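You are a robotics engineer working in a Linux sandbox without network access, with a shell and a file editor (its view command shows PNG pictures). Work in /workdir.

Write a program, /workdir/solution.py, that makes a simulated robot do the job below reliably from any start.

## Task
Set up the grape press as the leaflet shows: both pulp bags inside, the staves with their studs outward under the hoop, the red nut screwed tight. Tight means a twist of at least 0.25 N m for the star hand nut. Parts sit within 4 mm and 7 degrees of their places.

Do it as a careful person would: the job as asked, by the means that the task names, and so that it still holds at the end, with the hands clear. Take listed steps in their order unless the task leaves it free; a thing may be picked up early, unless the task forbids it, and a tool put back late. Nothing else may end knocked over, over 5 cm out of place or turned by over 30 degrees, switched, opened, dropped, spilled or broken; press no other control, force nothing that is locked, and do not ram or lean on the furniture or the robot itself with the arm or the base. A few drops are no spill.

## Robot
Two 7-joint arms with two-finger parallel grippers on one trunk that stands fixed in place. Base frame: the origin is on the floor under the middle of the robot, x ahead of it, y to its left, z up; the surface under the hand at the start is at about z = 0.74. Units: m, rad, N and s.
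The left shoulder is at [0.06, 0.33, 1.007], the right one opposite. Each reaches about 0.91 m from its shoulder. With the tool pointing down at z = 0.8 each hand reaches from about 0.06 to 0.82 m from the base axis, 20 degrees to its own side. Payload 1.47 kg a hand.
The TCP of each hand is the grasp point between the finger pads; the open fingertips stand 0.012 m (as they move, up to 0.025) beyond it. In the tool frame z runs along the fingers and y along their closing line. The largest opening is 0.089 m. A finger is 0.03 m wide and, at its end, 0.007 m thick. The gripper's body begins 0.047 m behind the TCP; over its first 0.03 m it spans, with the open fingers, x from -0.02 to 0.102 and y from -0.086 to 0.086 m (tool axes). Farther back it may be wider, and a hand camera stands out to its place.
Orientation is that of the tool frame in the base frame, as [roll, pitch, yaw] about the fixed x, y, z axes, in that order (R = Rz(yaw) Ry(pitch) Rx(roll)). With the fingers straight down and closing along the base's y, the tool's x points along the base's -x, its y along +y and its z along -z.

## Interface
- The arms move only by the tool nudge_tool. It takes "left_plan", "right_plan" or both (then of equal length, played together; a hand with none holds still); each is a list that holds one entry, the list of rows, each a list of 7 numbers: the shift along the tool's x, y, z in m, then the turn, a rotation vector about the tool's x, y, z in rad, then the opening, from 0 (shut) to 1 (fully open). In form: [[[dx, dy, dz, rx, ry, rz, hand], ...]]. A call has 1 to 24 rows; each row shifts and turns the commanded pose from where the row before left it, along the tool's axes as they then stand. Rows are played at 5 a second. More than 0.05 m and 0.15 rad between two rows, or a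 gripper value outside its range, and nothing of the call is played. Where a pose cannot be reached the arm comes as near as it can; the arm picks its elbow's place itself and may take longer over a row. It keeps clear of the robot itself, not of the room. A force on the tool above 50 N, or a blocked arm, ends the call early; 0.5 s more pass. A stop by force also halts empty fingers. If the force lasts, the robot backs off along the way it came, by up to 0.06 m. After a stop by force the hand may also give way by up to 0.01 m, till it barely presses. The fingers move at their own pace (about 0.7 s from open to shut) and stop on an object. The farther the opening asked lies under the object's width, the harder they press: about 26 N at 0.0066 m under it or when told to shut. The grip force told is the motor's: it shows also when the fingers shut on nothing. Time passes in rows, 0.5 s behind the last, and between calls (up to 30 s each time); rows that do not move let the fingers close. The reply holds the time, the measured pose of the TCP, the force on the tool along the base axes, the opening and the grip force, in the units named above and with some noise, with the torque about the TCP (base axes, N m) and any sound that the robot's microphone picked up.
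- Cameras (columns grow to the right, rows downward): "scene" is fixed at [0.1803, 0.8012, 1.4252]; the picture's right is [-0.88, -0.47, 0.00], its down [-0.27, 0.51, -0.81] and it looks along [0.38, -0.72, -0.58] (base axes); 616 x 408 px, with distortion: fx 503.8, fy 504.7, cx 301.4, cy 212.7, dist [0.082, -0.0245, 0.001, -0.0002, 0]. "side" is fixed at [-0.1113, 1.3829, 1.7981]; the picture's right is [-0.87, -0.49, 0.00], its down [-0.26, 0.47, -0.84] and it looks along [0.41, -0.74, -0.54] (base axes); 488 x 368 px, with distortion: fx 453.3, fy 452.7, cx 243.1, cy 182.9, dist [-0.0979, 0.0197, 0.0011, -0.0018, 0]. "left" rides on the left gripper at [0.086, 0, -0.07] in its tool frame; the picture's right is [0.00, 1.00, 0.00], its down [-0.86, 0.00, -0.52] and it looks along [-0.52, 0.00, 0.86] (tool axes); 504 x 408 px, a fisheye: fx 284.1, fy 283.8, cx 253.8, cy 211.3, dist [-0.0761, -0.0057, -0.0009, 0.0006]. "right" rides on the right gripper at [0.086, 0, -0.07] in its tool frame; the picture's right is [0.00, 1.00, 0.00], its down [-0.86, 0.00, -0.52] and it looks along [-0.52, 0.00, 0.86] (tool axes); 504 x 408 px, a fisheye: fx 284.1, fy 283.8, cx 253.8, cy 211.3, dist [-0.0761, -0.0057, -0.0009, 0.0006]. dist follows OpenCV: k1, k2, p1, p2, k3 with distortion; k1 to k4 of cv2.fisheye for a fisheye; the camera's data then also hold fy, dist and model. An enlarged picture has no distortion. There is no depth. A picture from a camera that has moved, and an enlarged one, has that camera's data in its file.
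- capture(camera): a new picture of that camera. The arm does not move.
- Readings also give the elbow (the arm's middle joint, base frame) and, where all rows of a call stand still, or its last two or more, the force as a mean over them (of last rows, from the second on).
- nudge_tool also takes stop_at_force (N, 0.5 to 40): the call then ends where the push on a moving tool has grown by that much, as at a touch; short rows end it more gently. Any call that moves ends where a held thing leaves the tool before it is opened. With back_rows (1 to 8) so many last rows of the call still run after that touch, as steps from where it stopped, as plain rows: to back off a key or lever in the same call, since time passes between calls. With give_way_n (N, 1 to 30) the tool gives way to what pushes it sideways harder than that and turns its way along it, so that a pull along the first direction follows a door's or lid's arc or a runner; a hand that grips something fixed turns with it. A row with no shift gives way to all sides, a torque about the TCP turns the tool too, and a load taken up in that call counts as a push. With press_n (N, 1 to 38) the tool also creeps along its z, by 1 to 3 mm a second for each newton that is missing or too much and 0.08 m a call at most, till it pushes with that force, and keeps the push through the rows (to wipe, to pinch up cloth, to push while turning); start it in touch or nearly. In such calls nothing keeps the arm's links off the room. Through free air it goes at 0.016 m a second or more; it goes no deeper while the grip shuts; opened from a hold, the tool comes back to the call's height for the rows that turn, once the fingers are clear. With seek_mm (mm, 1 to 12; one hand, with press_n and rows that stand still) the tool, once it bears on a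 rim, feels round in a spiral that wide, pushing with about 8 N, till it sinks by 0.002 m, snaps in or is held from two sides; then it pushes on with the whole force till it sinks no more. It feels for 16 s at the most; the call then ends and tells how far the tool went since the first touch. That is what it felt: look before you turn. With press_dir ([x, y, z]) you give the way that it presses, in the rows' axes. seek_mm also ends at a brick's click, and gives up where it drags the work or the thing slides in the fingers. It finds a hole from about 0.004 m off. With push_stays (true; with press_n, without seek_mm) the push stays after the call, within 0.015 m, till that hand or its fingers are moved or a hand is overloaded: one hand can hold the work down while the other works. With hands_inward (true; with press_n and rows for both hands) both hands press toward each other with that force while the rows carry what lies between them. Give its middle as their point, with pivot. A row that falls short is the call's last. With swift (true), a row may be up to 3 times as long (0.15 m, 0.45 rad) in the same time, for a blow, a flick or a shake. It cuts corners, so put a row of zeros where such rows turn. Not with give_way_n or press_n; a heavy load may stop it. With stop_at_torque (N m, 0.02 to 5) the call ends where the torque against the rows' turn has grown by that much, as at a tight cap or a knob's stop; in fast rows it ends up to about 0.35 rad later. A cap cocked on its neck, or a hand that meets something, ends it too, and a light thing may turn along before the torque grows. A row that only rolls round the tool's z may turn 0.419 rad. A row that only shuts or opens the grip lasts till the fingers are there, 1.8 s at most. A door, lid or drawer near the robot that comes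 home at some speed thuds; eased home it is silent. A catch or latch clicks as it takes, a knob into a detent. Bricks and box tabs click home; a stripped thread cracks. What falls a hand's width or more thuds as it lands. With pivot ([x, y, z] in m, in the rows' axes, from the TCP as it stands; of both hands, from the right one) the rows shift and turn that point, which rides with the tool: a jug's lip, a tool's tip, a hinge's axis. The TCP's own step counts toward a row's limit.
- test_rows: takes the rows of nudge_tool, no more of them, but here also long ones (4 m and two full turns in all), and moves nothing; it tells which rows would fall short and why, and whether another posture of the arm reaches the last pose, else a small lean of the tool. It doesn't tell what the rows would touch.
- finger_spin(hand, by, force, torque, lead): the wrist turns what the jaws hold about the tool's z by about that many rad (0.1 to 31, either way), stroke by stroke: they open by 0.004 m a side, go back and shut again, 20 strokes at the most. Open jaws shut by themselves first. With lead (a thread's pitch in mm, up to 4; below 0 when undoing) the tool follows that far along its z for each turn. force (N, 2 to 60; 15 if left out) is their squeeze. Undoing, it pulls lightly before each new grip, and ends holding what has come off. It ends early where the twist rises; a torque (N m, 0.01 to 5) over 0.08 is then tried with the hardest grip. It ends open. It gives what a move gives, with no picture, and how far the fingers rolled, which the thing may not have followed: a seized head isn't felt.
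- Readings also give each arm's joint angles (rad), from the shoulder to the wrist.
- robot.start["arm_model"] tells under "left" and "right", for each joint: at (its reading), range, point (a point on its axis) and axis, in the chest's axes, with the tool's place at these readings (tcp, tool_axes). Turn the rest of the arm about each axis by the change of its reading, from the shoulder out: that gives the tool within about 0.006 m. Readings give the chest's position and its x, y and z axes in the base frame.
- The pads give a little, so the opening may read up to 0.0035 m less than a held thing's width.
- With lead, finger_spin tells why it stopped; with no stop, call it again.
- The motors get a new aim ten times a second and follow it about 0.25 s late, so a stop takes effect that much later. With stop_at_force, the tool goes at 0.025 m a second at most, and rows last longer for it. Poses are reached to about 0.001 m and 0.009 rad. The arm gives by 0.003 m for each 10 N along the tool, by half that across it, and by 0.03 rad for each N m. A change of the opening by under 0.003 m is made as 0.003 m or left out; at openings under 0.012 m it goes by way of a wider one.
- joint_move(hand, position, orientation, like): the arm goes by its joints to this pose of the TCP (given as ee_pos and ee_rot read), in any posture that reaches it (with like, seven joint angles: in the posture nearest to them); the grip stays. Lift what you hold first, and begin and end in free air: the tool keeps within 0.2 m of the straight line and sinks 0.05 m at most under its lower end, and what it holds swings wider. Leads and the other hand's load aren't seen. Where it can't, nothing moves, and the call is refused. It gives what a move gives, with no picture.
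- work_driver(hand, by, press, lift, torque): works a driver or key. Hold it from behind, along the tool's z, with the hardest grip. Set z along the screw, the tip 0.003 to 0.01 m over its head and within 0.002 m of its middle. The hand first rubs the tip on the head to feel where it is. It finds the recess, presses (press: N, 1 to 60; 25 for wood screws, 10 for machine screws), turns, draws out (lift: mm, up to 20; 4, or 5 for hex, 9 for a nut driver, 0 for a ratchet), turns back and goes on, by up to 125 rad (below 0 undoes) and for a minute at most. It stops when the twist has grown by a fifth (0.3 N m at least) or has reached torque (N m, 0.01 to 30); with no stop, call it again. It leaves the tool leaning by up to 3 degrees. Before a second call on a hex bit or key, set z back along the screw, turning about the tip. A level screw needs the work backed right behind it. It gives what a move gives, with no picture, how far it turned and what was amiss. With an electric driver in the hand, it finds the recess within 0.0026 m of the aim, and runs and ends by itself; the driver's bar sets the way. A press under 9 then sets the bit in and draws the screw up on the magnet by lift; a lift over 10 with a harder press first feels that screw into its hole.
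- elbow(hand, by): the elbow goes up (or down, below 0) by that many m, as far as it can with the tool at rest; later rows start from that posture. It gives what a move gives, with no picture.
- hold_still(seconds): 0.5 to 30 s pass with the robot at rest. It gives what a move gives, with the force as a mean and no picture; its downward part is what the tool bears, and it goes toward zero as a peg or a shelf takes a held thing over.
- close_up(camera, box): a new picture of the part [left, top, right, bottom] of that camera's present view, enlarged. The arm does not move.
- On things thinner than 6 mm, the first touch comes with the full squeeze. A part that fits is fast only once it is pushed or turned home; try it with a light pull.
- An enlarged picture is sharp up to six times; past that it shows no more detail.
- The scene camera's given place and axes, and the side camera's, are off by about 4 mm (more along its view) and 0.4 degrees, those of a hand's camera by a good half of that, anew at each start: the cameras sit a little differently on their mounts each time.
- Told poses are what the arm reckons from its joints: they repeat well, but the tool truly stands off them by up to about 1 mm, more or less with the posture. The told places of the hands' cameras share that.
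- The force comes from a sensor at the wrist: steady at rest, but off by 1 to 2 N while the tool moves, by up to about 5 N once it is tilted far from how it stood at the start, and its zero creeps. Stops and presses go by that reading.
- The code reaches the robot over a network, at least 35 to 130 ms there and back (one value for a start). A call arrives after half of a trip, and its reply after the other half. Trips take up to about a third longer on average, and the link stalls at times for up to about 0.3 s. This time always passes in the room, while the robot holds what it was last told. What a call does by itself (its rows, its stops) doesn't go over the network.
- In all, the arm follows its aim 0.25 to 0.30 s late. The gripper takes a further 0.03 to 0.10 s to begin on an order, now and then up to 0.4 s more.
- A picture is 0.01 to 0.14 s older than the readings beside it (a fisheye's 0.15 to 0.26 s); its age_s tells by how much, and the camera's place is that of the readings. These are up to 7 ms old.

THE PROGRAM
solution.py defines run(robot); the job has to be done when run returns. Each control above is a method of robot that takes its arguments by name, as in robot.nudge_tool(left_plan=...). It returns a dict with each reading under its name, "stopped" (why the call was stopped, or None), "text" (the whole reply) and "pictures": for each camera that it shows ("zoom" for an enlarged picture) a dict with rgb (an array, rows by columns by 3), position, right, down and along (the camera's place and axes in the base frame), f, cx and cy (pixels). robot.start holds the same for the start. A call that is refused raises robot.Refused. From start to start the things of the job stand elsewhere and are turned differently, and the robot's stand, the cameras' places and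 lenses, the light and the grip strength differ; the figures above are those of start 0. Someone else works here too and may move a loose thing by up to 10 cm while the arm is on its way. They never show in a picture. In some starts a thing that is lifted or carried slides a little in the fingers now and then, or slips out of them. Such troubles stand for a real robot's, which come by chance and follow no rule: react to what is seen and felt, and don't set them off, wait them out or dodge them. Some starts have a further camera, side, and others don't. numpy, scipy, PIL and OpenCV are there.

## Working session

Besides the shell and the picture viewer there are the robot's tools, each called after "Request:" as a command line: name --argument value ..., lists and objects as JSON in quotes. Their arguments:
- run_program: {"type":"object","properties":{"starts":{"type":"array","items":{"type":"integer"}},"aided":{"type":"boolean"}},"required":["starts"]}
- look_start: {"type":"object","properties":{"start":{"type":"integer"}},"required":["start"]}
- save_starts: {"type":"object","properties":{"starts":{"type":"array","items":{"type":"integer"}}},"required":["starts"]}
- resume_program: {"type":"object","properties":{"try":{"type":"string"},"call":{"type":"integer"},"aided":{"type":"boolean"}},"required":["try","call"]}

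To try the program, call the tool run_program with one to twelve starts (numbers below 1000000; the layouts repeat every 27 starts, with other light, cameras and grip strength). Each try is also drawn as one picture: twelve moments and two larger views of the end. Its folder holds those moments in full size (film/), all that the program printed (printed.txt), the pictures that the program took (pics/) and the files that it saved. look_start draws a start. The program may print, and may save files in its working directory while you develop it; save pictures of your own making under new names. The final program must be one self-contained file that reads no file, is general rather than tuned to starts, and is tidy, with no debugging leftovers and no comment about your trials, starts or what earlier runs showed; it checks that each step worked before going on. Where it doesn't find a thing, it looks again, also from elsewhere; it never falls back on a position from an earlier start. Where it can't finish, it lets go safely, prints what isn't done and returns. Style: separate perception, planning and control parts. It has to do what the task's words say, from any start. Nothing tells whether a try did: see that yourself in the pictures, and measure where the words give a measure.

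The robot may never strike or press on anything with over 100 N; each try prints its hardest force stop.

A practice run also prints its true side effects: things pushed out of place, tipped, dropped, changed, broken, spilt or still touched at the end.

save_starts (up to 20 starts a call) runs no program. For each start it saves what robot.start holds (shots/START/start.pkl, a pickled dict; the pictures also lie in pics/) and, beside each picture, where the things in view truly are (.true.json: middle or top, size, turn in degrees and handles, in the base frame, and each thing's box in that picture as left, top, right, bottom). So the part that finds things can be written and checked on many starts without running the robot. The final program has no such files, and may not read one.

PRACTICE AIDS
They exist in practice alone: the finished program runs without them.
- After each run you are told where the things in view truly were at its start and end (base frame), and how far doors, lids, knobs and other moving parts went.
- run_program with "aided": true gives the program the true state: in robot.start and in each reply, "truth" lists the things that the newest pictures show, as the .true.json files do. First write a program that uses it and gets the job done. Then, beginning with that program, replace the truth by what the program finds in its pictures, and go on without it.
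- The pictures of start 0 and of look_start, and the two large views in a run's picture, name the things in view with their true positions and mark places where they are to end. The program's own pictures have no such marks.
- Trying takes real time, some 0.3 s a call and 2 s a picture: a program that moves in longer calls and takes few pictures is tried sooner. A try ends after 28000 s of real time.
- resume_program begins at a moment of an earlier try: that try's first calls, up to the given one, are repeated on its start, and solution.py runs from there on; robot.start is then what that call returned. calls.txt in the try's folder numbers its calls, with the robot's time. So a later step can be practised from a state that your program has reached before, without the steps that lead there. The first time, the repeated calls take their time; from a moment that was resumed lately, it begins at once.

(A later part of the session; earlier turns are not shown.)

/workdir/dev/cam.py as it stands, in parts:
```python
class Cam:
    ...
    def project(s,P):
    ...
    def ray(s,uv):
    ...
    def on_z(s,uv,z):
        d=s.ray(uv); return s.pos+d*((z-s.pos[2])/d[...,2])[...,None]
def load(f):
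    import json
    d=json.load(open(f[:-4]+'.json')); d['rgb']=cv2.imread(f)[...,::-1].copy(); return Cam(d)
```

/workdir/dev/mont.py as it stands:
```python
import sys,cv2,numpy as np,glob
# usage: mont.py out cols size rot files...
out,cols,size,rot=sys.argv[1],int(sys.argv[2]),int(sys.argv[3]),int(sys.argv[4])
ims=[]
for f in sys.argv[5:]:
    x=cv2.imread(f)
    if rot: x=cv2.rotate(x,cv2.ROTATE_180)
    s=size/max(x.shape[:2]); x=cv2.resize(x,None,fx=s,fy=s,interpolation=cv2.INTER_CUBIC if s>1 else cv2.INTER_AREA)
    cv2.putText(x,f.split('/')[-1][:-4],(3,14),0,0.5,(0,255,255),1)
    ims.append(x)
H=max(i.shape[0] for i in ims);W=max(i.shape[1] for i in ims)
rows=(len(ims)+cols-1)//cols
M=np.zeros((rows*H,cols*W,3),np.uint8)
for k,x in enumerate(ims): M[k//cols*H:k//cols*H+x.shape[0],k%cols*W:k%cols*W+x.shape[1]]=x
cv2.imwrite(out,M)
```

View /workdir/v/a.png

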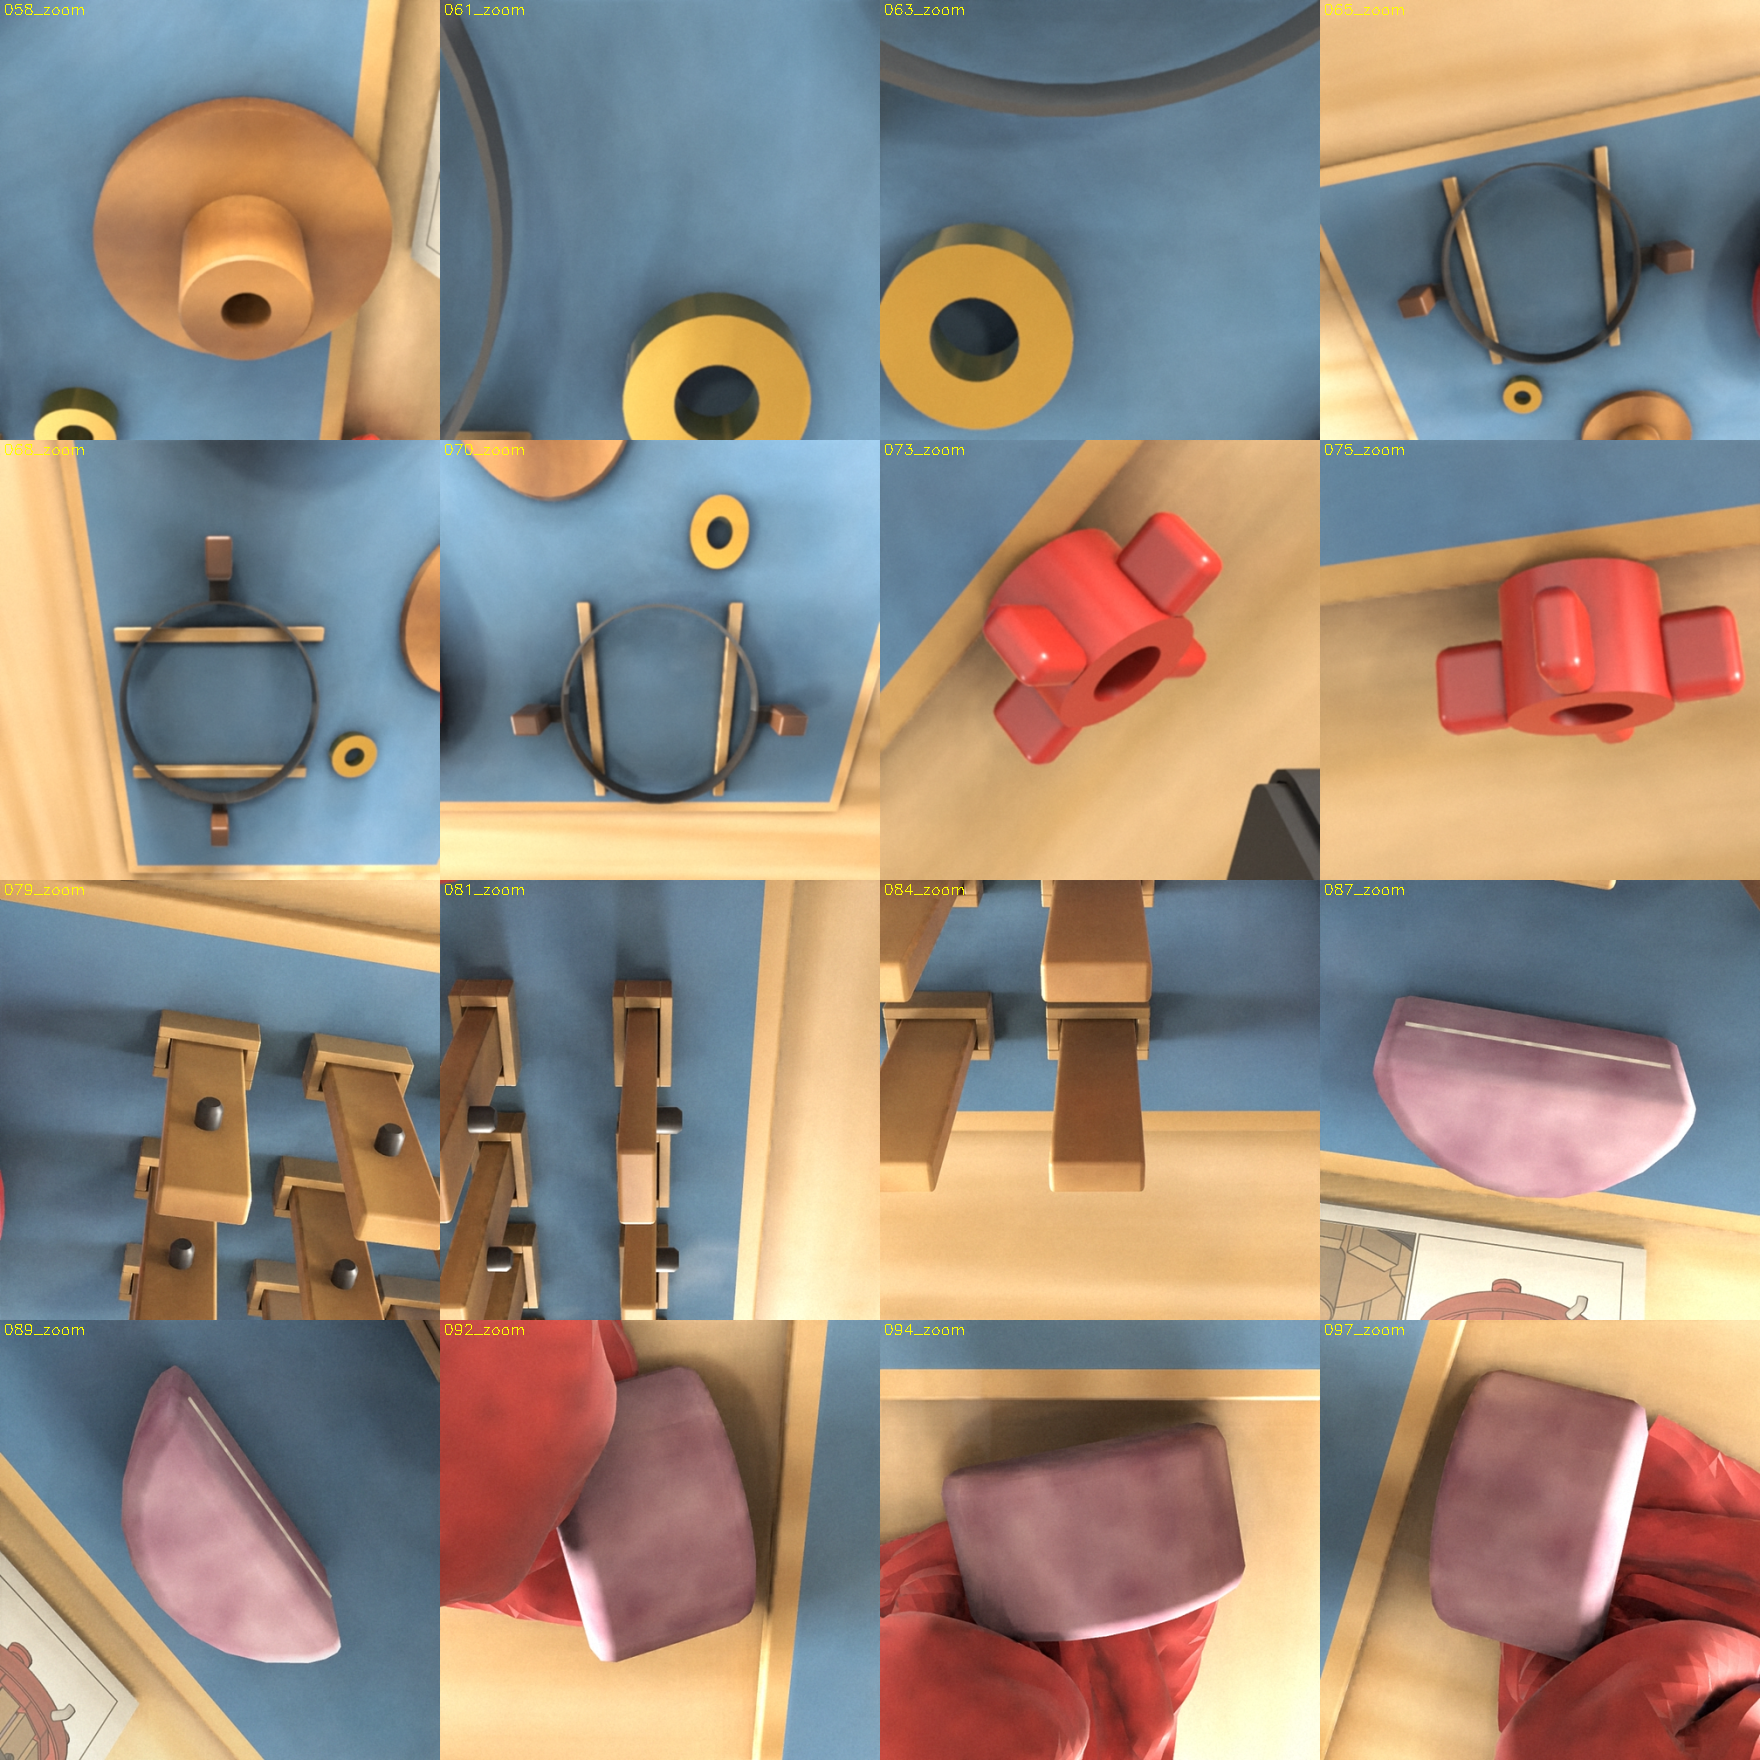

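```bash
cd /workdir; cat > dev/fit.py <<'EOF'
import numpy as np, cv2, copy
from scipy.spatial.transform import Rotation as Rot
from scipy.optimize import least_squares
from scipy.ndimage import map_coordinates, gaussian_filter
exec(open('/workdir/dev/cam.py').read())
def corrected(c,k):
    d=copy.copy(c); d.pos=c.pos+c.R@k[:3]; d.R=c.R@Rot.from_rotvec(k[3:6]).as_matrix(); return d
def seg(a,b,n,m=0.12):
    t=np.linspace(m,1-m,n)[:,None]; a=np.array(a,float);b=np.array(b,float)
    return a+(b-a)*t, np.tile((b-a)/np.linalg.norm(b-a),(n,1))
def circ(c,r,n,a0=0,a1=2*np.pi):
    a=np.linspace(a0,a1,n,endpoint=False)
    return np.array(c)+r*np.stack([np.cos(a),np.sin(a),0*a],1), np.stack([-np.sin(a),np.cos(a),0*a],1)
def cat(l): return np.vstack([x[0] for x in l]),np.vstack([x[1] for x in l])
def trace(c,P,T,reach,img=None,sign=0):
    if img is None: img=gaussian_filter(c.rgb.astype(np.float32),(0.8,0.8,0))
    uv=c.project(P); t=c.project(P+T*1e-4)-uv; t/=np.linalg.norm(t,axis=1,keepdims=True)+1e-12
    n=np.stack([t[:,1],-t[:,0]],1)
    s=np.arange(-reach-1,reach+1.01,0.5)
    prof=0
    for o in (-1.5,0,1.5):
        q=uv[:,None]+n[:,None]*s[None,:,None]+t[:,None]*o
        prof=prof+np.stack([map_coordinates(img[...,k],[q[...,1],q[...,0]],order=1,mode='nearest') for k in range(img.shape[2])],-1)/3
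    g=prof[:,2:]-prof[:,:-2]
    g=np.linalg.norm(g,axis=-1) if sign==0 else np.maximum(sign*g[...,0],0)
    i=np.clip(g.argmax(1),1,g.shape[1]-2); r=np.arange(len(P))
    a,b,d=g[r,i-1],g[r,i],g[r,i+1]
    off=s[1:-1][i]+0.5*np.clip(0.5*(a-d)/np.minimum(a-2*b+d,-1e-6),-1,1)
    H,W=img.shape[:2]
    ok=(b>3)&(b>=a)&(b>=d)&(uv[:,0]>3)&(uv[:,1]>3)&(uv[:,0]<W-4)&(uv[:,1]<H-4)
    return uv+n*off[:,None],n,ok
def fit(views,model,p0,free,reaches=(10,6,4,3,2),calfree=False,cal=np.zeros(6),img=None,sign=0,prior=True):
    p=dict(p0); cal=np.array(cal,float)
    for reach in reaches:
        obs=[]
        for v in views:
            c=corrected(v,cal); P,T=model(p,v); obs.append(trace(c,P,T,reach,None if img is None else img(v),sign))
        def res(x):
            q=dict(p); q.update(zip(free,x)); k=x[len(free):] if calfree else cal
            out=[]
            for v,(m,n,ok) in zip(views,obs):
                P,T=model(q,v); out.append(((corrected(v,k).project(P)-m)*n).sum(1)[ok])
            if calfree and prior: out.append(k/np.array([.003]*3+[.005]*3))
            return np.concatenate(out)
        x0=np.array([p[k] for k in free]+(list(cal) if calfree else []))
        r=least_squares(res,x0,loss='cauchy',f_scale=max(0.5,reach/4),x_scale=1e-3,diff_step=None)
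        p.update(zip(free,r.x))
        if calfree: cal=r.x[len(free):]
    print('med res',np.median(np.abs(r.fun)).round(3),'n',len(r.fun),{k:round(float(p[k]),5) for k in free},'cal',(cal*1000).round(2))
    return p,cal
def overlay(views,model,p,cal,out,cols=3,sc=1):
    ims=[]
    for v in views:
        im=cv2.resize(v.rgb[...,::-1].copy(),None,fx=sc,fy=sc,interpolation=cv2.INTER_CUBIC); P,_=model(p,v)
        for u in corrected(v,cal).project(P): cv2.circle(im,(int(((u[0]+.5)*sc-.5)*16),int(((u[1]+.5)*sc-.5)*16)),14,(0,255,0),-1,cv2.LINE_AA,4)
        ims.append(im)
    H=max(i.shape[0] for i in ims);W=max(i.shape[1] for i in ims); M=np.zeros((-(-len(ims)//cols)*H,cols*W,3),np.uint8)
    for k,x in enumerate(ims): M[k//cols*H:k//cols*H+x.shape[0],k%cols*W:k%cols*W+x.shape[1]]=x
    cv2.imwrite(out,M)
def tri(pairs):
    A=0;b=0
    for c,uv in pairs:
        d=c.ray(np.array(uv,float)); M=np.eye(3)-np.outer(d,d); A=A+M; b=b+M@c.pos
    return np.linalg.solve(A,b)
EOF
cat > dev/m1.py <<'EOF'
from fit import *
R='/workdir/runs/006_start0/pics/%03d_zoom.png'
V={i:load(R%i) for i in (5,9,12,16,19,22,26,29)}
# rough
print(tri([(V[12],(1227-1008,122)),(V[22],(1220-1008,603-504))]), tri([(V[12],(1299-1008,157)),(V[22],(1301-1008,636-504))]))
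for z in (0.78,0.785,0.79): print(z,[V[i].on_z(np.array(u,float),z).round(4) for i,u in ((12,(219,122)),(12,(291,157)),(12,(255,24)),(12,(255,38)),(9,(216,122)),(9,(289,157)),(9,(253,24)))])
print('spindle',tri([(V[5],(250,437)),(V[9],(756-504,441)),(V[12],(1263-1008,441)),(V[16],(258,944-504))]))
EOF
cd dev; python3 m1.py
```

```text
[ 0.66753298 -0.00836536  0.79013625] [ 0.65662719 -0.03430405  0.79055817]
0.78 [array([ 0.6674, -0.0079,  0.78  ]), array([ 0.656 , -0.0345,  0.78  ]), array([ 0.6962, -0.0211,  0.78  ]), array([ 0.6923, -0.0211,  0.78  ]), array([0.5917, 0.0418, 0.78  ]), array([0.6188, 0.0306, 0.78  ]), array([0.6051, 0.0707, 0.78  ])]
0.785 [array([ 0.6675, -0.0082,  0.785 ]), array([ 0.6563, -0.0343,  0.785 ]), array([ 0.6957, -0.0211,  0.785 ]), array([ 0.6919, -0.0211,  0.785 ]), array([0.592 , 0.0419, 0.785 ]), array([0.6185, 0.0309, 0.785 ]), array([0.6051, 0.0702, 0.785 ])]
0.79 [array([ 0.6675, -0.0084,  0.79  ]), array([ 0.6566, -0.034 ,  0.79  ]), array([ 0.6952, -0.0211,  0.79  ]), array([ 0.6915, -0.0211,  0.79  ]), array([0.5922, 0.0419, 0.79  ]), array([0.6183, 0.0312, 0.79  ]), array([0.6051, 0.0697, 0.79  ])]
spindle [ 0.60481775 -0.02042102  0.91260263]
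```

```bash
cd /workdir/dev; cat > m1.py <<'EOF'
from fit import *
R='/workdir/runs/006_start0/pics/%03d_zoom.png'
V=[load(R%i) for i in (5,9,12,16,19,22,26,29)]
def model(p,v):
    L=[]
    C=np.array([p['x'],p['y'],0])
    for k in range(12):
        a=p['yaw']+k*np.pi/6; r=np.array([np.cos(a),np.sin(a),0]); t=np.array([-r[1],r[0],0]); o=C+[0,0,p['z']]
        f=lambda rr,tt:o+r*rr+t*tt
        L+=[seg(f(p['ri'],-p['w']),f(p['ri'],p['w']),6),seg(f(p['ro'],p['w']),f(p['ro'],-p['w']),6),seg(f(p['ri'],p['w']),f(p['ro'],p['w']),3,.25),seg(f(p['ro'],-p['w']),f(p['ri'],-p['w']),3,.25)]
        L.append(seg(f(p['rr'],-p['w']),f(p['rr'],p['w']),4))
    L.append(circ(C+[0,0,p['zr']],p['R'],90))
    L.append(circ(C+[0,0,p['zr']],p['R2'],90))
    return cat(L)
p=dict(x=.605,y=-.0205,yaw=0,z=.789,ri=.0515,ro=.0628,w=.013,rr=.066,zr=.795,R=.090,R2=.0862)
p,cal=fit(V,model,p,list(p),reaches=(4,3,3,2,2),calfree=True)
overlay([V[0],V[5]],model,p,cal,'../v/a.png',2,1.6)
print(tri([(corrected(V[i],cal),u) for i,u in enumerate([(250,437),(756-504,441),(1263-1008,441),(258,944-504)])]))
for v in V: fit([v],model,p,['x','y','z','yaw'],reaches=(2,2),cal=cal)
EOF
python3 m1.py
```

```text
med res 0.539 n 2156 {'x': 0.60511, 'y': -0.02061, 'yaw': -0.00372, 'z': 0.63505, 'ri': 0.05352, 'ro': 0.06455, 'w': 0.01324, 'rr': 0.06776, 'zr': 0.63963, 'R': 0.09318, 'R2': 0.0889} cal [-5.8000e-01 -8.0580e+01  1.2843e+02  4.3000e-01  1.1000e-01  2.6300e+00]
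[ 0.60508109 -0.02045145  0.75614937]
med res 0.231 n 281 {'x': 0.60518, 'y': -0.02033, 'z': 0.6345, 'yaw': -0.01893} cal [-5.8000e-01 -8.0580e+01  1.2843e+02  4.3000e-01  1.1000e-01  2.6300e+00]
med res 0.24 n 262 {'x': 0.60499, 'y': -0.0206, 'z': 0.63368, 'yaw': -0.00239} cal [-5.8000e-01 -8.0580e+01  1.2843e+02  4.3000e-01  1.1000e-01  2.6300e+00]
med res 0.255 n 273 {'x': 0.60504, 'y': -0.02057, 'z': 0.63467, 'yaw': -0.00229} cal [-5.8000e-01 -8.0580e+01  1.2843e+02  4.3000e-01  1.1000e-01  2.6300e+00]
med res 0.823 n 236 {'x': 0.6053, 'y': -0.02094, 'z': 0.63733, 'yaw': -0.00216} cal [-5.8000e-01 -8.0580e+01  1.2843e+02  4.3000e-01  1.1000e-01  2.6300e+00]
med res 0.346 n 292 {'x': 0.60542, 'y': -0.02095, 'z': 0.63639, 'yaw': -0.00555} cal [-5.8000e-01 -8.0580e+01  1.2843e+02  4.3000e-01  1.1000e-01  2.6300e+00]
med res 0.513 n 267 {'x': 0.60517, 'y': -0.02079, 'z': 0.63589, 'yaw': -0.00338} cal [-5.8000e-01 -8.0580e+01  1.2843e+02  4.3000e-01  1.1000e-01  2.6300e+00]
med res 0.27 n 283 {'x': 0.60514, 'y': -0.02068, 'z': 0.63511, 'yaw': -0.005} cal [-5.8000e-01 -8.0580e+01  1.2843e+02  4.3000e-01  1.1000e-01  2.6300e+00]
med res 0.584 n 267 {'x': 0.60513, 'y': -0.02053, 'z': 0.63537, 'yaw': 0.00419} cal [-5.8000e-01 -8.0580e+01  1.2843e+02  4.3000e-01  1.1000e-01  2.6300e+00]
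```

View /workdir/v/a.png

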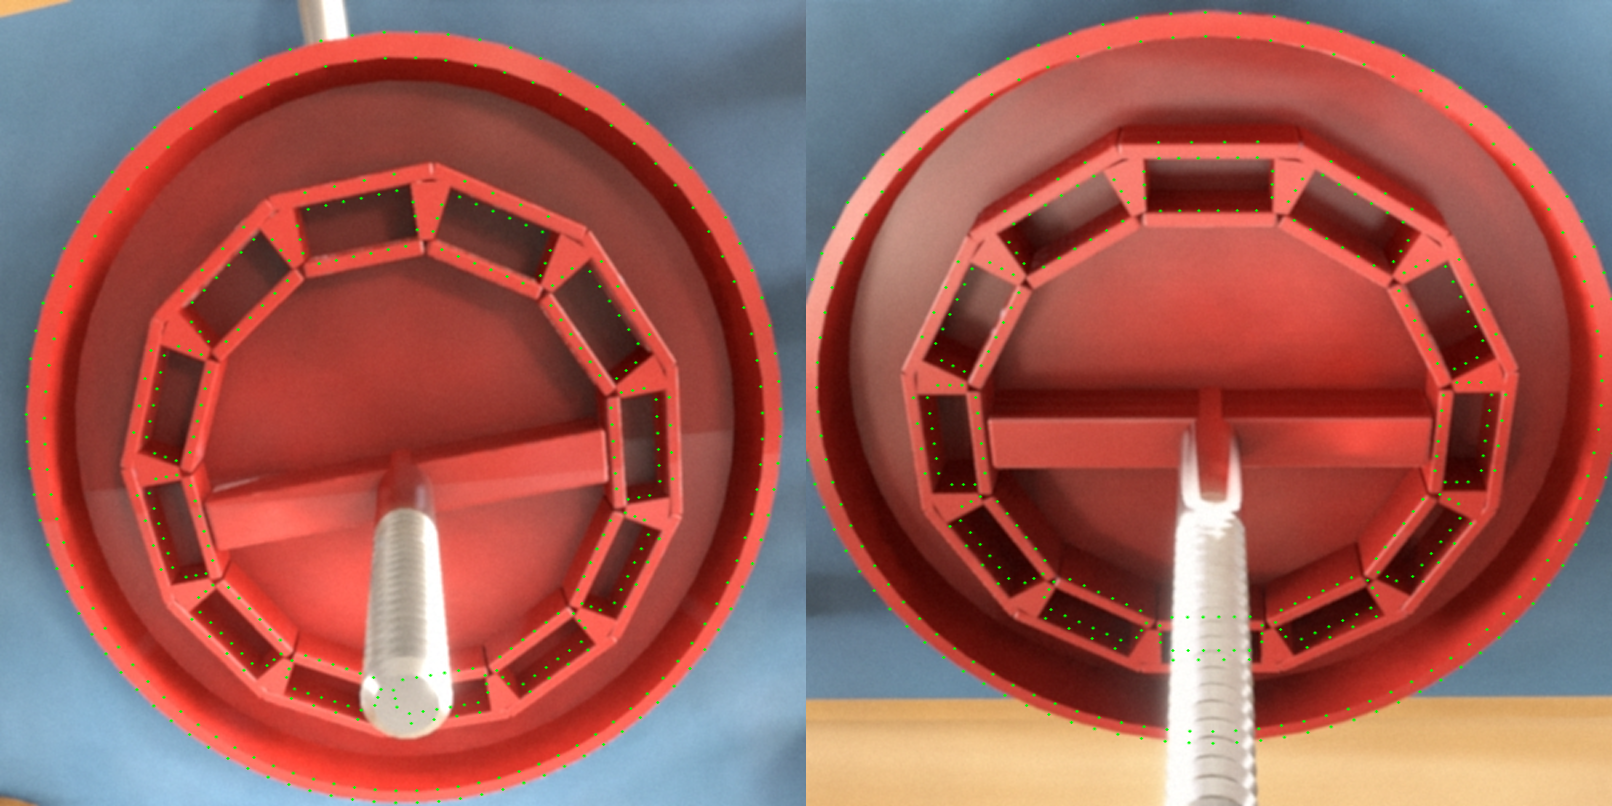

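```bash
cd /workdir/dev; cat >> fit.py <<'EOF'
def fit(views,model,p0,free,reaches=(10,6,4,3,2),calfree=False,cal=np.zeros(6),img=None,sign=0,sig=(.003,)*3+(.005,)*3,quiet=False):
    p=dict(p0); cal=np.array(cal,float); nf=len(free)
    imgs=[gaussian_filter(v.rgb.astype(np.float32),(0.8,0.8,0)) if img is None else img(v) for v in views]
    for reach in reaches:
        obs=[]
        for v,im in zip(views,imgs):
            c=corrected(v,cal); P,T=model(p,v); obs.append(trace(c,P,T,reach,im,sign))
        def res(x):
            q=dict(p); q.update(zip(free,x)); k=x[nf:] if calfree else cal
            return np.concatenate([((corrected(v,k).project(model(q,v)[0])-m)*n).sum(1)[ok] for v,(m,n,ok) in zip(views,obs)])
        x=np.array([p[k] for k in free]+(list(cal) if calfree else []))
        r0=res(x); J=np.stack([(res(x+np.eye(len(x))[i]*1e-6)-r0)/1e-6 for i in range(len(x))],1)
        W=np.diag([1e-2]*nf+([25/s**2 for s in sig] if calfree else [])); x0=np.r_[x[:nf],np.zeros(len(x)-nf)]
        d=np.zeros(len(x))
        for it in range(10):
            r=r0+J@d; w=1/(1+(r/max(0.5,reach/3))**2)
            d=-np.linalg.solve(J.T@(J*w[:,None])+W,J.T@(w*r0)+W@(x-x0))
        x=x+d; p.update(zip(free,x))
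        if calfree: cal=x[nf:]
    if not quiet: print('med res',np.median(np.abs(r)).round(3),'n',len(r),{k:round(float(p[k]),5) for k in free},'cal',(cal*1000).round(2))
    return p,cal
EOF
sed -i 's/^p=dict.*/p=dict(x=.605,y=-.0205,yaw=0,z=.785,ri=.0542,ro=.0662,w=.0135,rr=.0695,zr=.79,R=.0935,R2=.0892)/; s/reaches=(4,3,3,2,2)/reaches=(5,4,3,3,2,2)/' m1.py; python3 m1.py
```

```text
med res 0.632 n 2255 {'x': 0.60487, 'y': -0.02047, 'yaw': -0.01812, 'z': 0.78438, 'ri': 0.0545, 'ro': 0.06873, 'w': 0.01447, 'rr': 0.06872, 'zr': 0.7913, 'R': 0.09304, 'R2': 0.08877} cal [-0.37 -2.03 -1.04  0.89  0.47  1.76]
[ 0.60478724 -0.02043234  0.90771837]
med res 0.303 n 325 {'x': 0.60492, 'y': -0.02027, 'z': 0.78391, 'yaw': -0.01681} cal [-0.37 -2.03 -1.04  0.89  0.47  1.76]
med res 0.302 n 323 {'x': 0.60473, 'y': -0.02048, 'z': 0.78374, 'yaw': -0.01517} cal [-0.37 -2.03 -1.04  0.89  0.47  1.76]
med res 0.38 n 329 {'x': 0.60486, 'y': -0.02053, 'z': 0.78407, 'yaw': -0.01697} cal [-0.37 -2.03 -1.04  0.89  0.47  1.76]
med res 0.658 n 329 {'x': 0.60545, 'y': -0.0203, 'z': 0.78529, 'yaw': -0.00981} cal [-0.37 -2.03 -1.04  0.89  0.47  1.76]
med res 0.442 n 287 {'x': 0.60498, 'y': -0.0211, 'z': 0.78576, 'yaw': -0.02224} cal [-0.37 -2.03 -1.04  0.89  0.47  1.76]
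med res 0.469 n 236 {'x': 0.60494, 'y': -0.02064, 'z': 0.78421, 'yaw': -0.01903} cal [-0.37 -2.03 -1.04  0.89  0.47  1.76]
med res 0.217 n 249 {'x': 0.60457, 'y': -0.02084, 'z': 0.78458, 'yaw': -0.01911} cal [-0.37 -2.03 -1.04  0.89  0.47  1.76]
med res 0.604 n 247 {'x': 0.60501, 'y': -0.02004, 'z': 0.78538, 'yaw': -0.02327} cal [-0.37 -2.03 -1.04  0.89  0.47  1.76]
```

View /workdir/v/a.png

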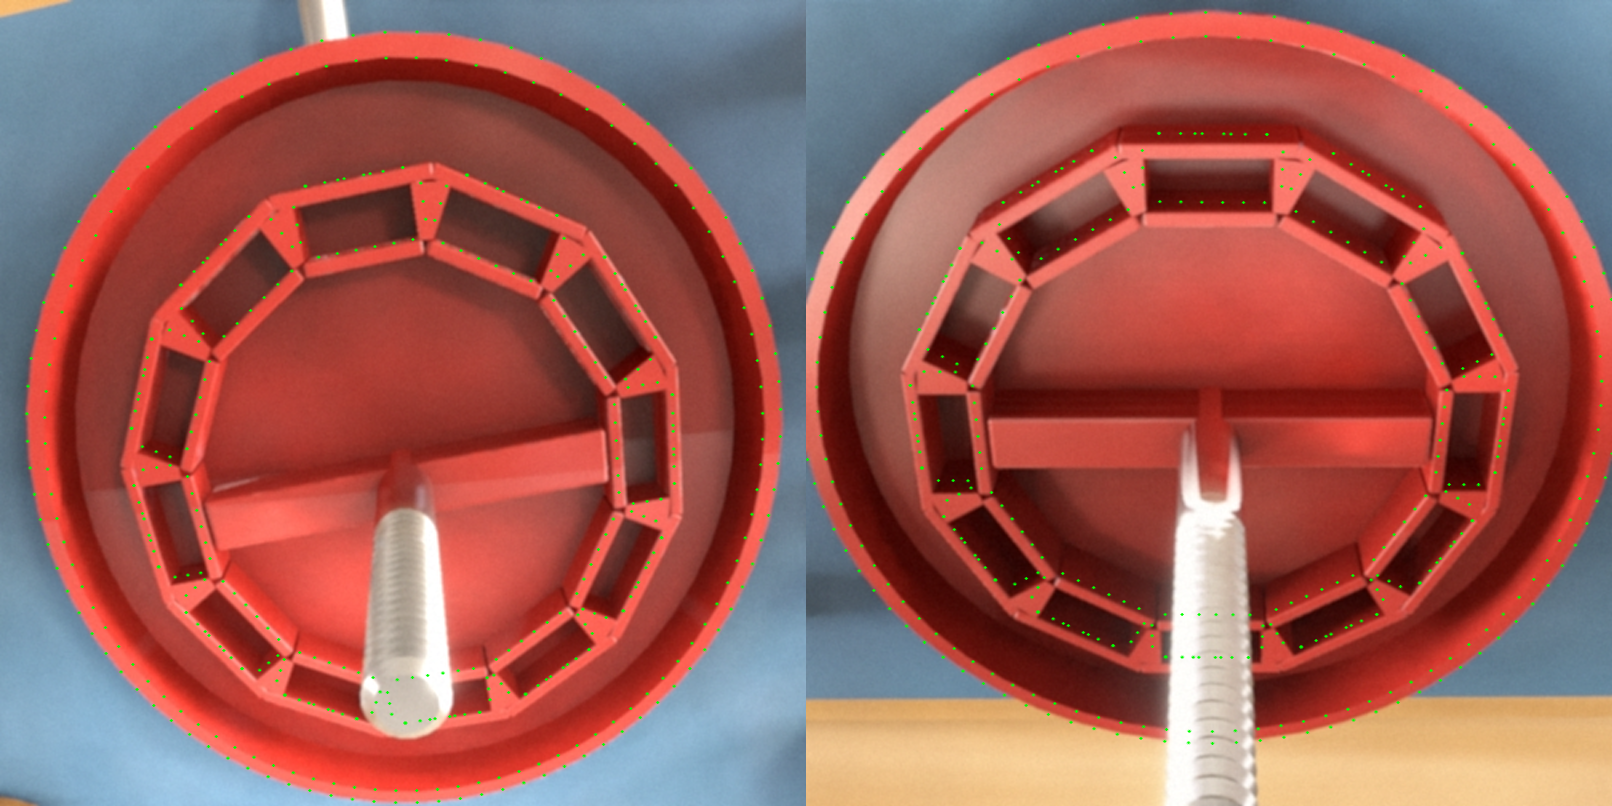

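```bash
cd /workdir/dev; cat > m1.py <<'EOF'
from fit import *
R='/workdir/runs/006_start0/pics/%03d_zoom.png'
V=[load(R%i) for i in (5,9,12,16,19,22,26,29)]
def model(p,v):
    L=[]
    C=np.array([p['x'],p['y'],0])
    for k in range(12):
        a=p['yaw']+k*np.pi/6; r=np.array([np.cos(a),np.sin(a),0]); t=np.array([-r[1],r[0],0]); o=C+[0,0,p['z']]
        f=lambda rr,tt:o+r*rr+t*tt
        L+=[seg(f(p['ri'],p['w']),f(p['ri'],-p['w']),6),seg(f(p['ro'],-p['w']),f(p['ro'],p['w']),6),seg(f(p['ro'],p['w']),f(p['ri'],p['w']),3,.25),seg(f(p['ri'],-p['w']),f(p['ro'],-p['w']),3,.25)]
        L.append(seg(f(p['rr'],p['w']),f(p['rr'],-p['w']),4))
    P,T=circ(C+[0,0,p['zr']],p['R'],90); L.append((P,-T))
    L.append(circ(C+[0,0,p['zr']],p['R2'],90))
    return cat(L)
red=lambda v: gaussian_filter(v.rgb[...,:1].astype(np.float32),(0.8,0.8,0))
p=dict(x=.605,y=-.0205,yaw=0,z=.792,ri=.0535,ro=.065,w=.013,rr=.068,zr=.7925,R=.093,R2=.0888)
p,cal=fit(V,model,p,list(p),reaches=(6,5,4,3,3,2,2),calfree=True,img=red,sign=-1,cal=np.array([-.4,-2,-1,.9,.5,1.7])*1e-3)
overlay([V[0],V[5]],model,p,cal,'../v/a.png',2,1.6)
print(tri([(corrected(V[i],cal),u) for i,u in enumerate([(250,437),(756-504,441),(1263-1008,441),(258,944-504)])]))
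for v in V: fit([v],model,p,['x','y','z','yaw'],reaches=(2,2),cal=cal,img=red,sign=-1)
EOF
python3 m1.py
```

```text
med res 0.528 n 2963 {'x': 0.60485, 'y': -0.02048, 'yaw': -0.00386, 'z': 0.79053, 'ri': 0.05481, 'ro': 0.06555, 'w': 0.01302, 'rr': 0.06877, 'zr': 0.79094, 'R': 0.09333, 'R2': 0.08893} cal [-0.18 -2.75 -1.26 -0.98 -0.29  2.37]
[ 0.60478829 -0.02043531  0.90673702]
med res 0.171 n 390 {'x': 0.6049, 'y': -0.02015, 'z': 0.79061, 'yaw': -0.00282} cal [-0.18 -2.75 -1.26 -0.98 -0.29  2.37]
med res 0.193 n 391 {'x': 0.60471, 'y': -0.02041, 'z': 0.7906, 'yaw': -0.0035} cal [-0.18 -2.75 -1.26 -0.98 -0.29  2.37]
med res 0.162 n 385 {'x': 0.60486, 'y': -0.02049, 'z': 0.79067, 'yaw': -0.00282} cal [-0.18 -2.75 -1.26 -0.98 -0.29  2.37]
med res 0.268 n 397 {'x': 0.60563, 'y': -0.02025, 'z': 0.79136, 'yaw': -0.00177} cal [-0.18 -2.75 -1.26 -0.98 -0.29  2.37]
med res 0.221 n 395 {'x': 0.60497, 'y': -0.02101, 'z': 0.79067, 'yaw': -0.00425} cal [-0.18 -2.75 -1.26 -0.98 -0.29  2.37]
med res 0.215 n 368 {'x': 0.60482, 'y': -0.02057, 'z': 0.79044, 'yaw': -0.00481} cal [-0.18 -2.75 -1.26 -0.98 -0.29  2.37]
med res 0.201 n 374 {'x': 0.60453, 'y': -0.02086, 'z': 0.79053, 'yaw': -0.00551} cal [-0.18 -2.75 -1.26 -0.98 -0.29  2.37]
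med res 0.273 n 374 {'x': 0.60501, 'y': -0.01974, 'z': 0.79126, 'yaw': -0.00448} cal [-0.18 -2.75 -1.26 -0.98 -0.29  2.37]
```

View /workdir/v/a.png

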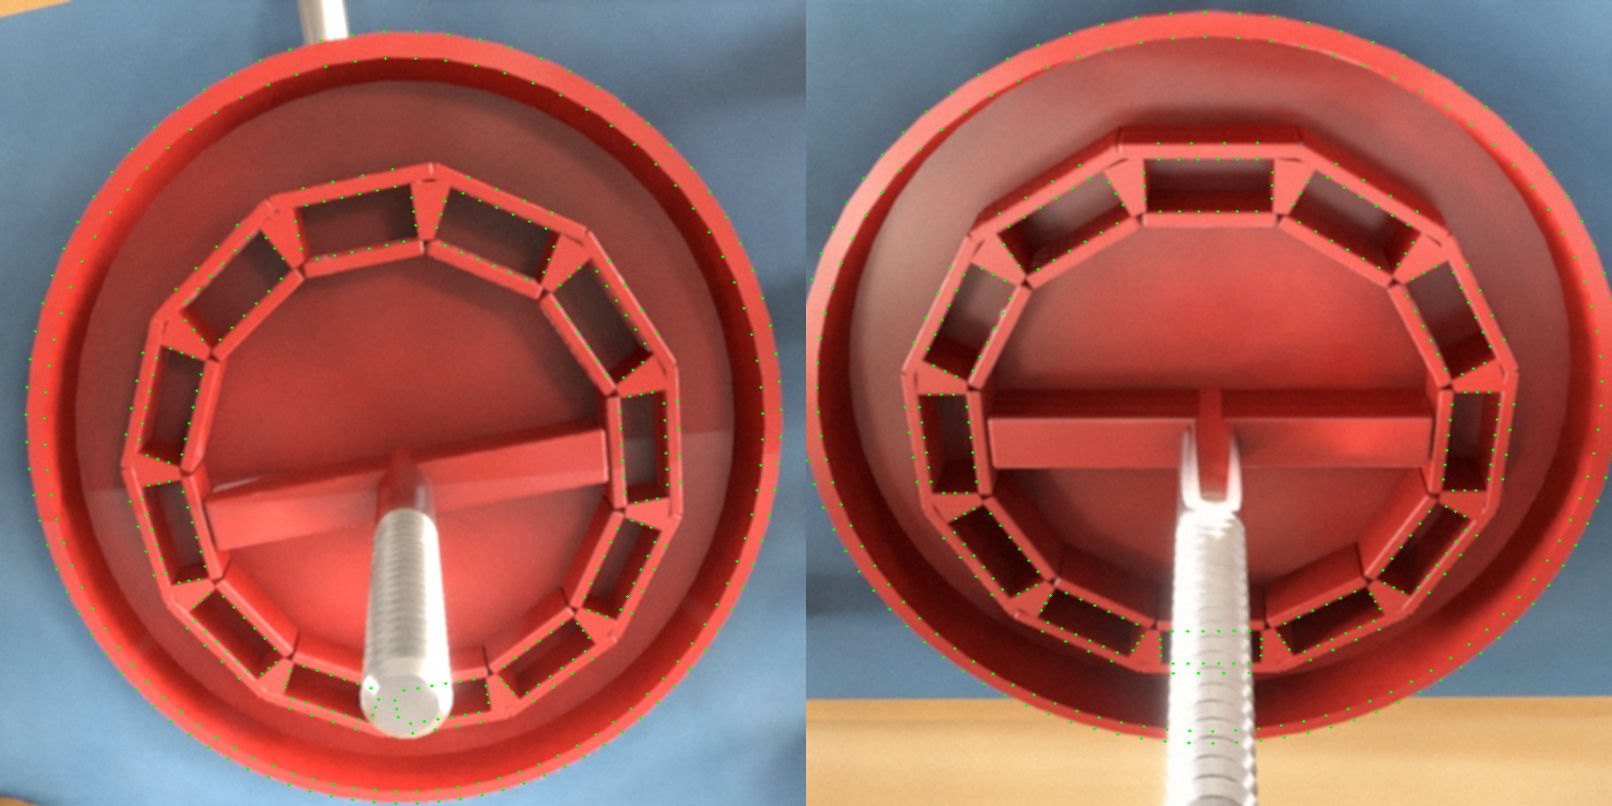

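```bash
cd /workdir/dev; cat > m2.py <<'EOF'
from fit import *
R='/workdir/runs/006_start0/pics/%03d_zoom.png'
cal=np.array([-0.18,-2.75,-1.26,-0.98,-0.29,2.37])*1e-3
# shift along tool z so that the spindle top is at 0.910
cal[:3]+=-0.003*np.array([0,-0.518,0.855])
V={i:load(R%i) for i in (56,58,61,63,65,68,70,73,75,79,81,84,87,89)}
C={i:corrected(v,cal) for i,v in V.items()}
s=504/440
def T(*a): return tri([(C[i] if i<79 else V[i],(np.array(u)%440)*s if i!=56 else u) for i,u in a]).round(4)
print('plate hole',T((56,(193,341)),(58,(246,311))))
print('washer hole',T((61,(717,402)),(63,(975,339))),T((68,(354,756)),(70,(719,532)),(65,(1522,397))))
print('hoop handle +y top',T((65,(1679,259)),(68,(219,552)),(70,(526,722))),'-y',T((65,(1413,304)),(68,(219,834)),(70,(792,722))))
print('nut hole',T((73,(1127,674)),(75,(1591,714))))
print('stave top',T((79,(204,1206)),(81,(636,1186)),(84,(1097,1177))),'stud tip',T((79,(208,1106)),(81,(681,1120))))
EOF
python3 m2.py; cd ..; python3 dev/mont.py v/a.png 3 660 0 runs/006_start0/pics/0{65,68,70,73,75,81}_zoom.png
```

```text
plate hole [ 0.7429 -0.1973  0.7996]
washer hole [ 0.6743 -0.2939  0.7685] [ 0.6753 -0.2959  0.7623]
hoop handle +y top [ 0.5702 -0.1686  0.7882] -y [ 0.5692 -0.3513  0.7874]
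nut hole [ 0.8083 -0.3307  0.7689]
stave top [0.5318 0.133  0.8463] stud tip [0.5194 0.1292 0.8174]
```

View /workdir/v/a.png

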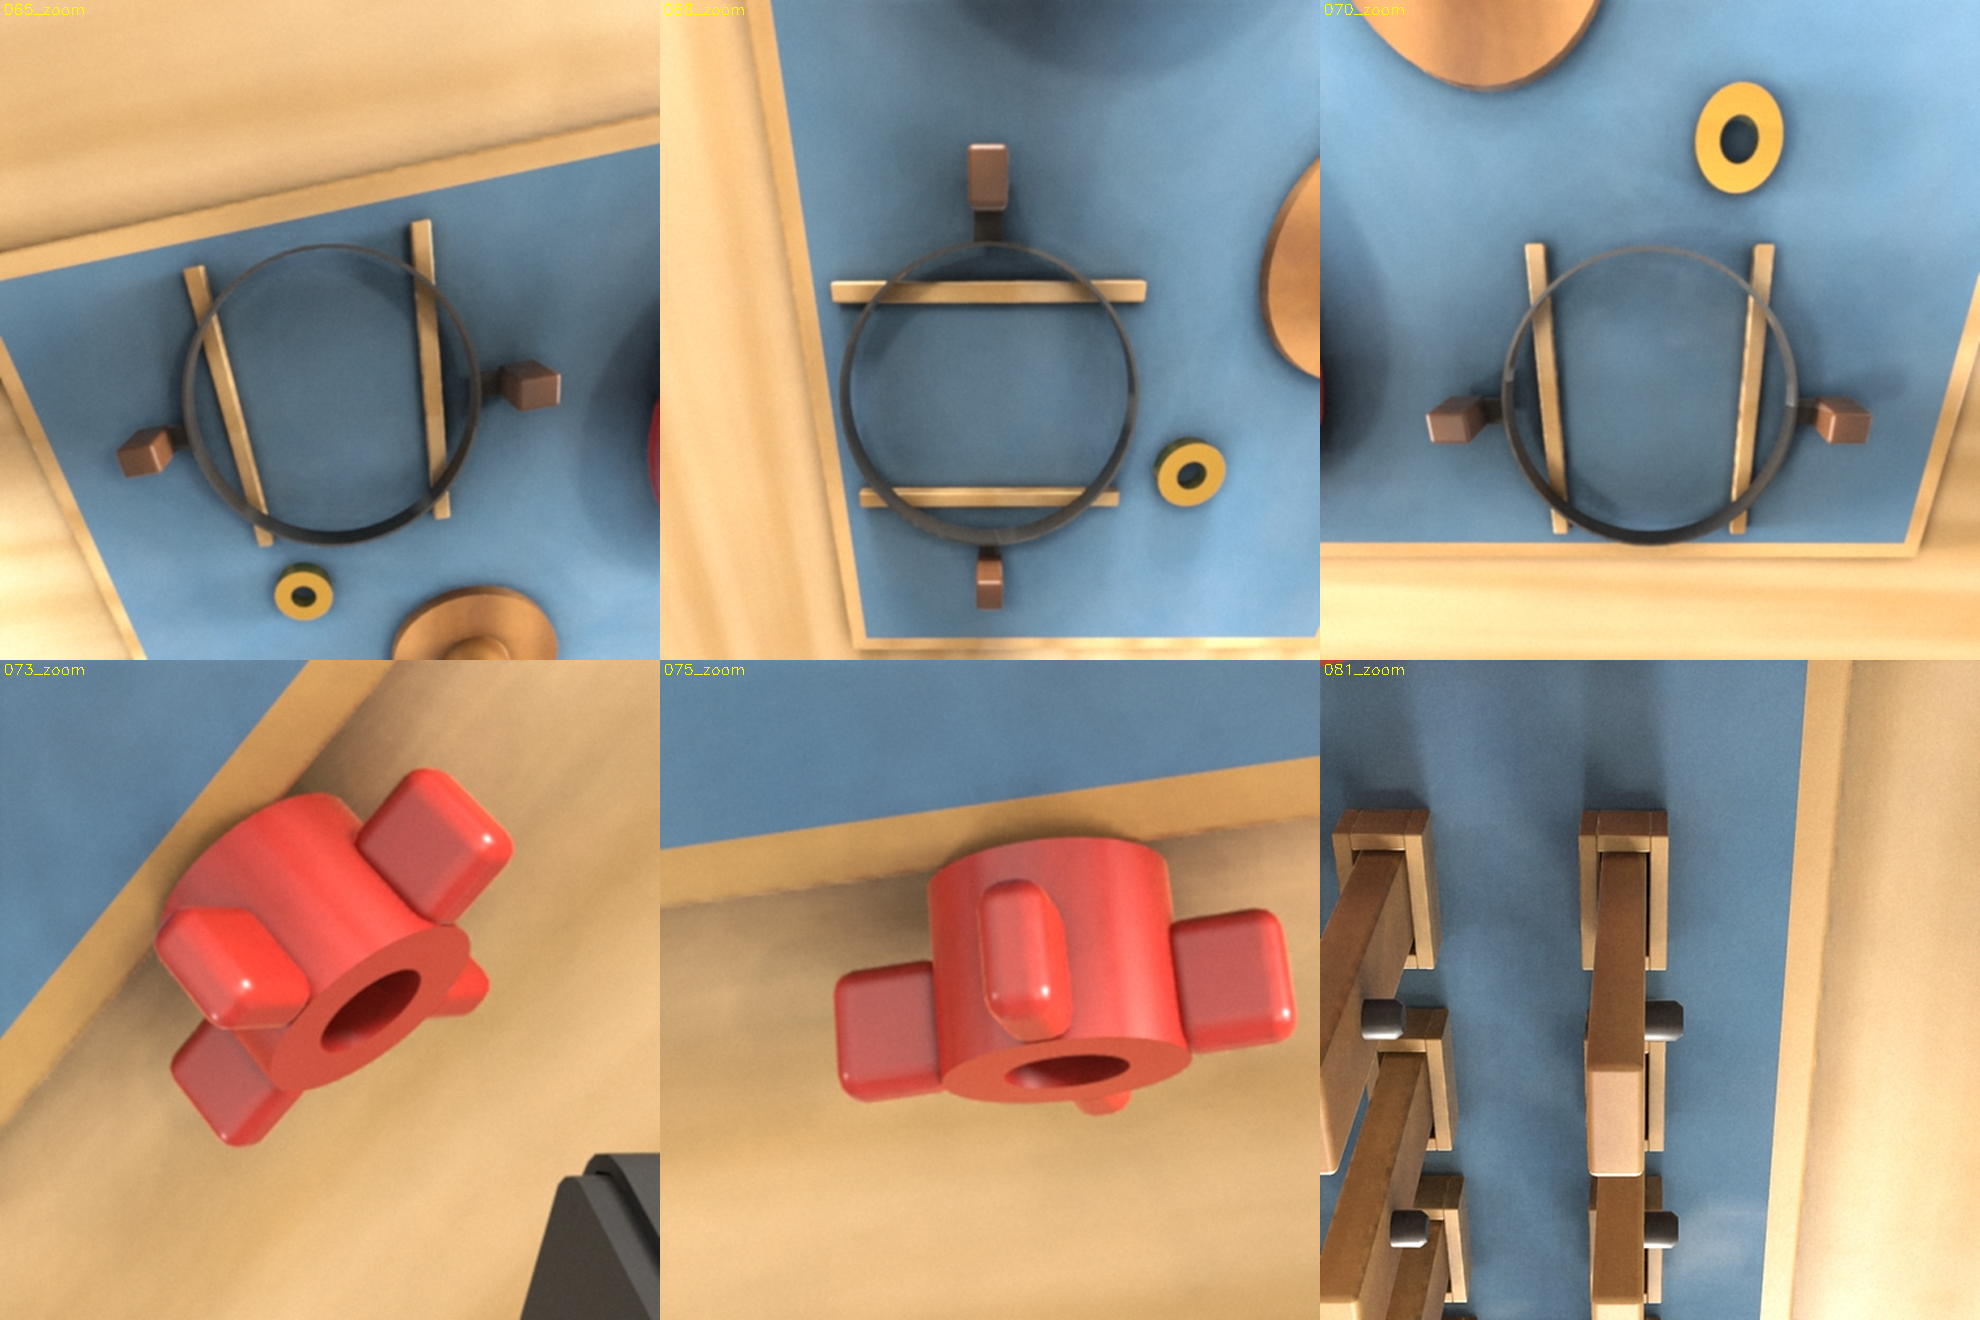

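```bash
cd /workdir/dev; cat > m3.py <<'EOF'
from fit import *
R='/workdir/runs/006_start0/pics/%03d_zoom.png'
cal=np.array([-0.18,-2.75,-1.26,-0.98,-0.29,2.37])*1e-3
cal[:3]+=-0.003*np.array([0,-0.518,0.855])
V={i:load(R%i) for i in (56,58,61,63,65,68,70,73,75,79,81,84,87,89)}
def near(v,c,r,n,half=1.2):
    a=np.arctan2(v.pos[1]-c[1],v.pos[0]-c[0]); return circ(c,r,n,a-half,a+half)
def far(v,c,r,n,half=1.2):
    a=np.arctan2(v.pos[1]-c[1],v.pos[0]-c[0])+np.pi; return circ(c,r,n,a-half,a+half)
def plate(p,v):
    c=lambda z:[p['x'],p['y'],z]
    return cat([circ(c(p['zt']),p['rh'],30),circ(c(p['zt']),p['r'],40),circ(c(p['zd']),p['R'],60),near(v,c(p['zb']),p['R'],20,0.8),near(v,c(p['zd']),p['r'],20)])
p=dict(x=.7429,y=-.1973,zt=.7996,rh=.0072,r=.02,zd=.761,R=.05,zb=.753)
W=[V[56],V[58]]
p,_=fit(W,plate,p,list(p),cal=cal,reaches=(20,15,10,6,4,3,2)); overlay(W,plate,p,cal,'../v/a1.png',2)
def washer(p,v):
    c=lambda z:[p['x'],p['y'],z]
    return cat([circ(c(p['zt']),p['rh'],30),circ(c(p['zt']),p['r'],40),near(v,c(p['zb']),p['r'],20,0.8)])
p=dict(x=.675,y=-.2955,zt=.763,rh=.0075,r=.017,zb=.753)
W=[V[61],V[63],V[65],V[68],V[70]]
p,_=fit(W,washer,p,list(p),cal=cal,reaches=(15,10,6,4,3,2)); overlay(W[:2],washer,p,cal,'../v/a2.png',2)
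def hoop(p,v):
    c=lambda z:[p['x'],p['y'],z]
    L=[far(v,c(p['zt']),p['R'],40),far(v,c(p['zb']),p['r'],40,1.0),near(v,c(p['zt']),p['r'],40,1.5)]
    return cat(L)
p=dict(x=.57,y=-.26,zt=.772,zb=.76,r=.069,R=.072)
W=[V[65],V[68],V[70]]
p,_=fit(W,hoop,p,list(p),cal=cal,reaches=(4,3,2,2)); overlay(W[:2],hoop,p,cal,'../v/a3.png',2)
def hand(p,v):
    L=[]
    for s in (1,-1):
        f=lambda a,b:[p['x']+a*p['w'],p['y']+s*b,p['z']]
        L+=[seg(f(1,p['a']),f(1,p['b']),6),seg(f(-1,p['a']),f(-1,p['b']),6),seg(f(1,p['a']),f(-1,p['a']),6),seg(f(1,p['b']),f(-1,p['b']),6)]
    return cat(L)
p=dict(x=.57,y=-.26,z=.796,w=.007,a=.082,b=.098)
overlay(W[1:],hand,p,cal,'../v/a4.png',2)
cv2.imwrite('../v/a.png',np.vstack([np.hstack([cv2.imread('../v/a%d.png'%i)[:504,:1008] for i in r]) for r in ((1,2),(3,4))]))
EOF
python3 m3.py
```

```text
med res 0.36 n 267 {'x': 0.74273, 'y': -0.19726, 'zt': 0.79973, 'rh': 0.00759, 'r': 0.02091, 'zd': 0.76495, 'R': 0.05197, 'zb': 0.75524} cal [-0.18 -1.2  -3.82 -0.98 -0.29  2.37]
med res 0.714 n 353 {'x': 0.67463, 'y': -0.29606, 'zt': 0.76527, 'rh': 0.00755, 'r': 0.01686, 'zb': 0.75374} cal [-0.18 -1.2  -3.82 -0.98 -0.29  2.37]
med res 0.416 n 322 {'x': 0.5696, 'y': -0.26034, 'zt': 0.77643, 'zb': 0.75658, 'r': 0.06957, 'R': 0.06857} cal [-0.18 -1.2  -3.82 -0.98 -0.29  2.37]
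```

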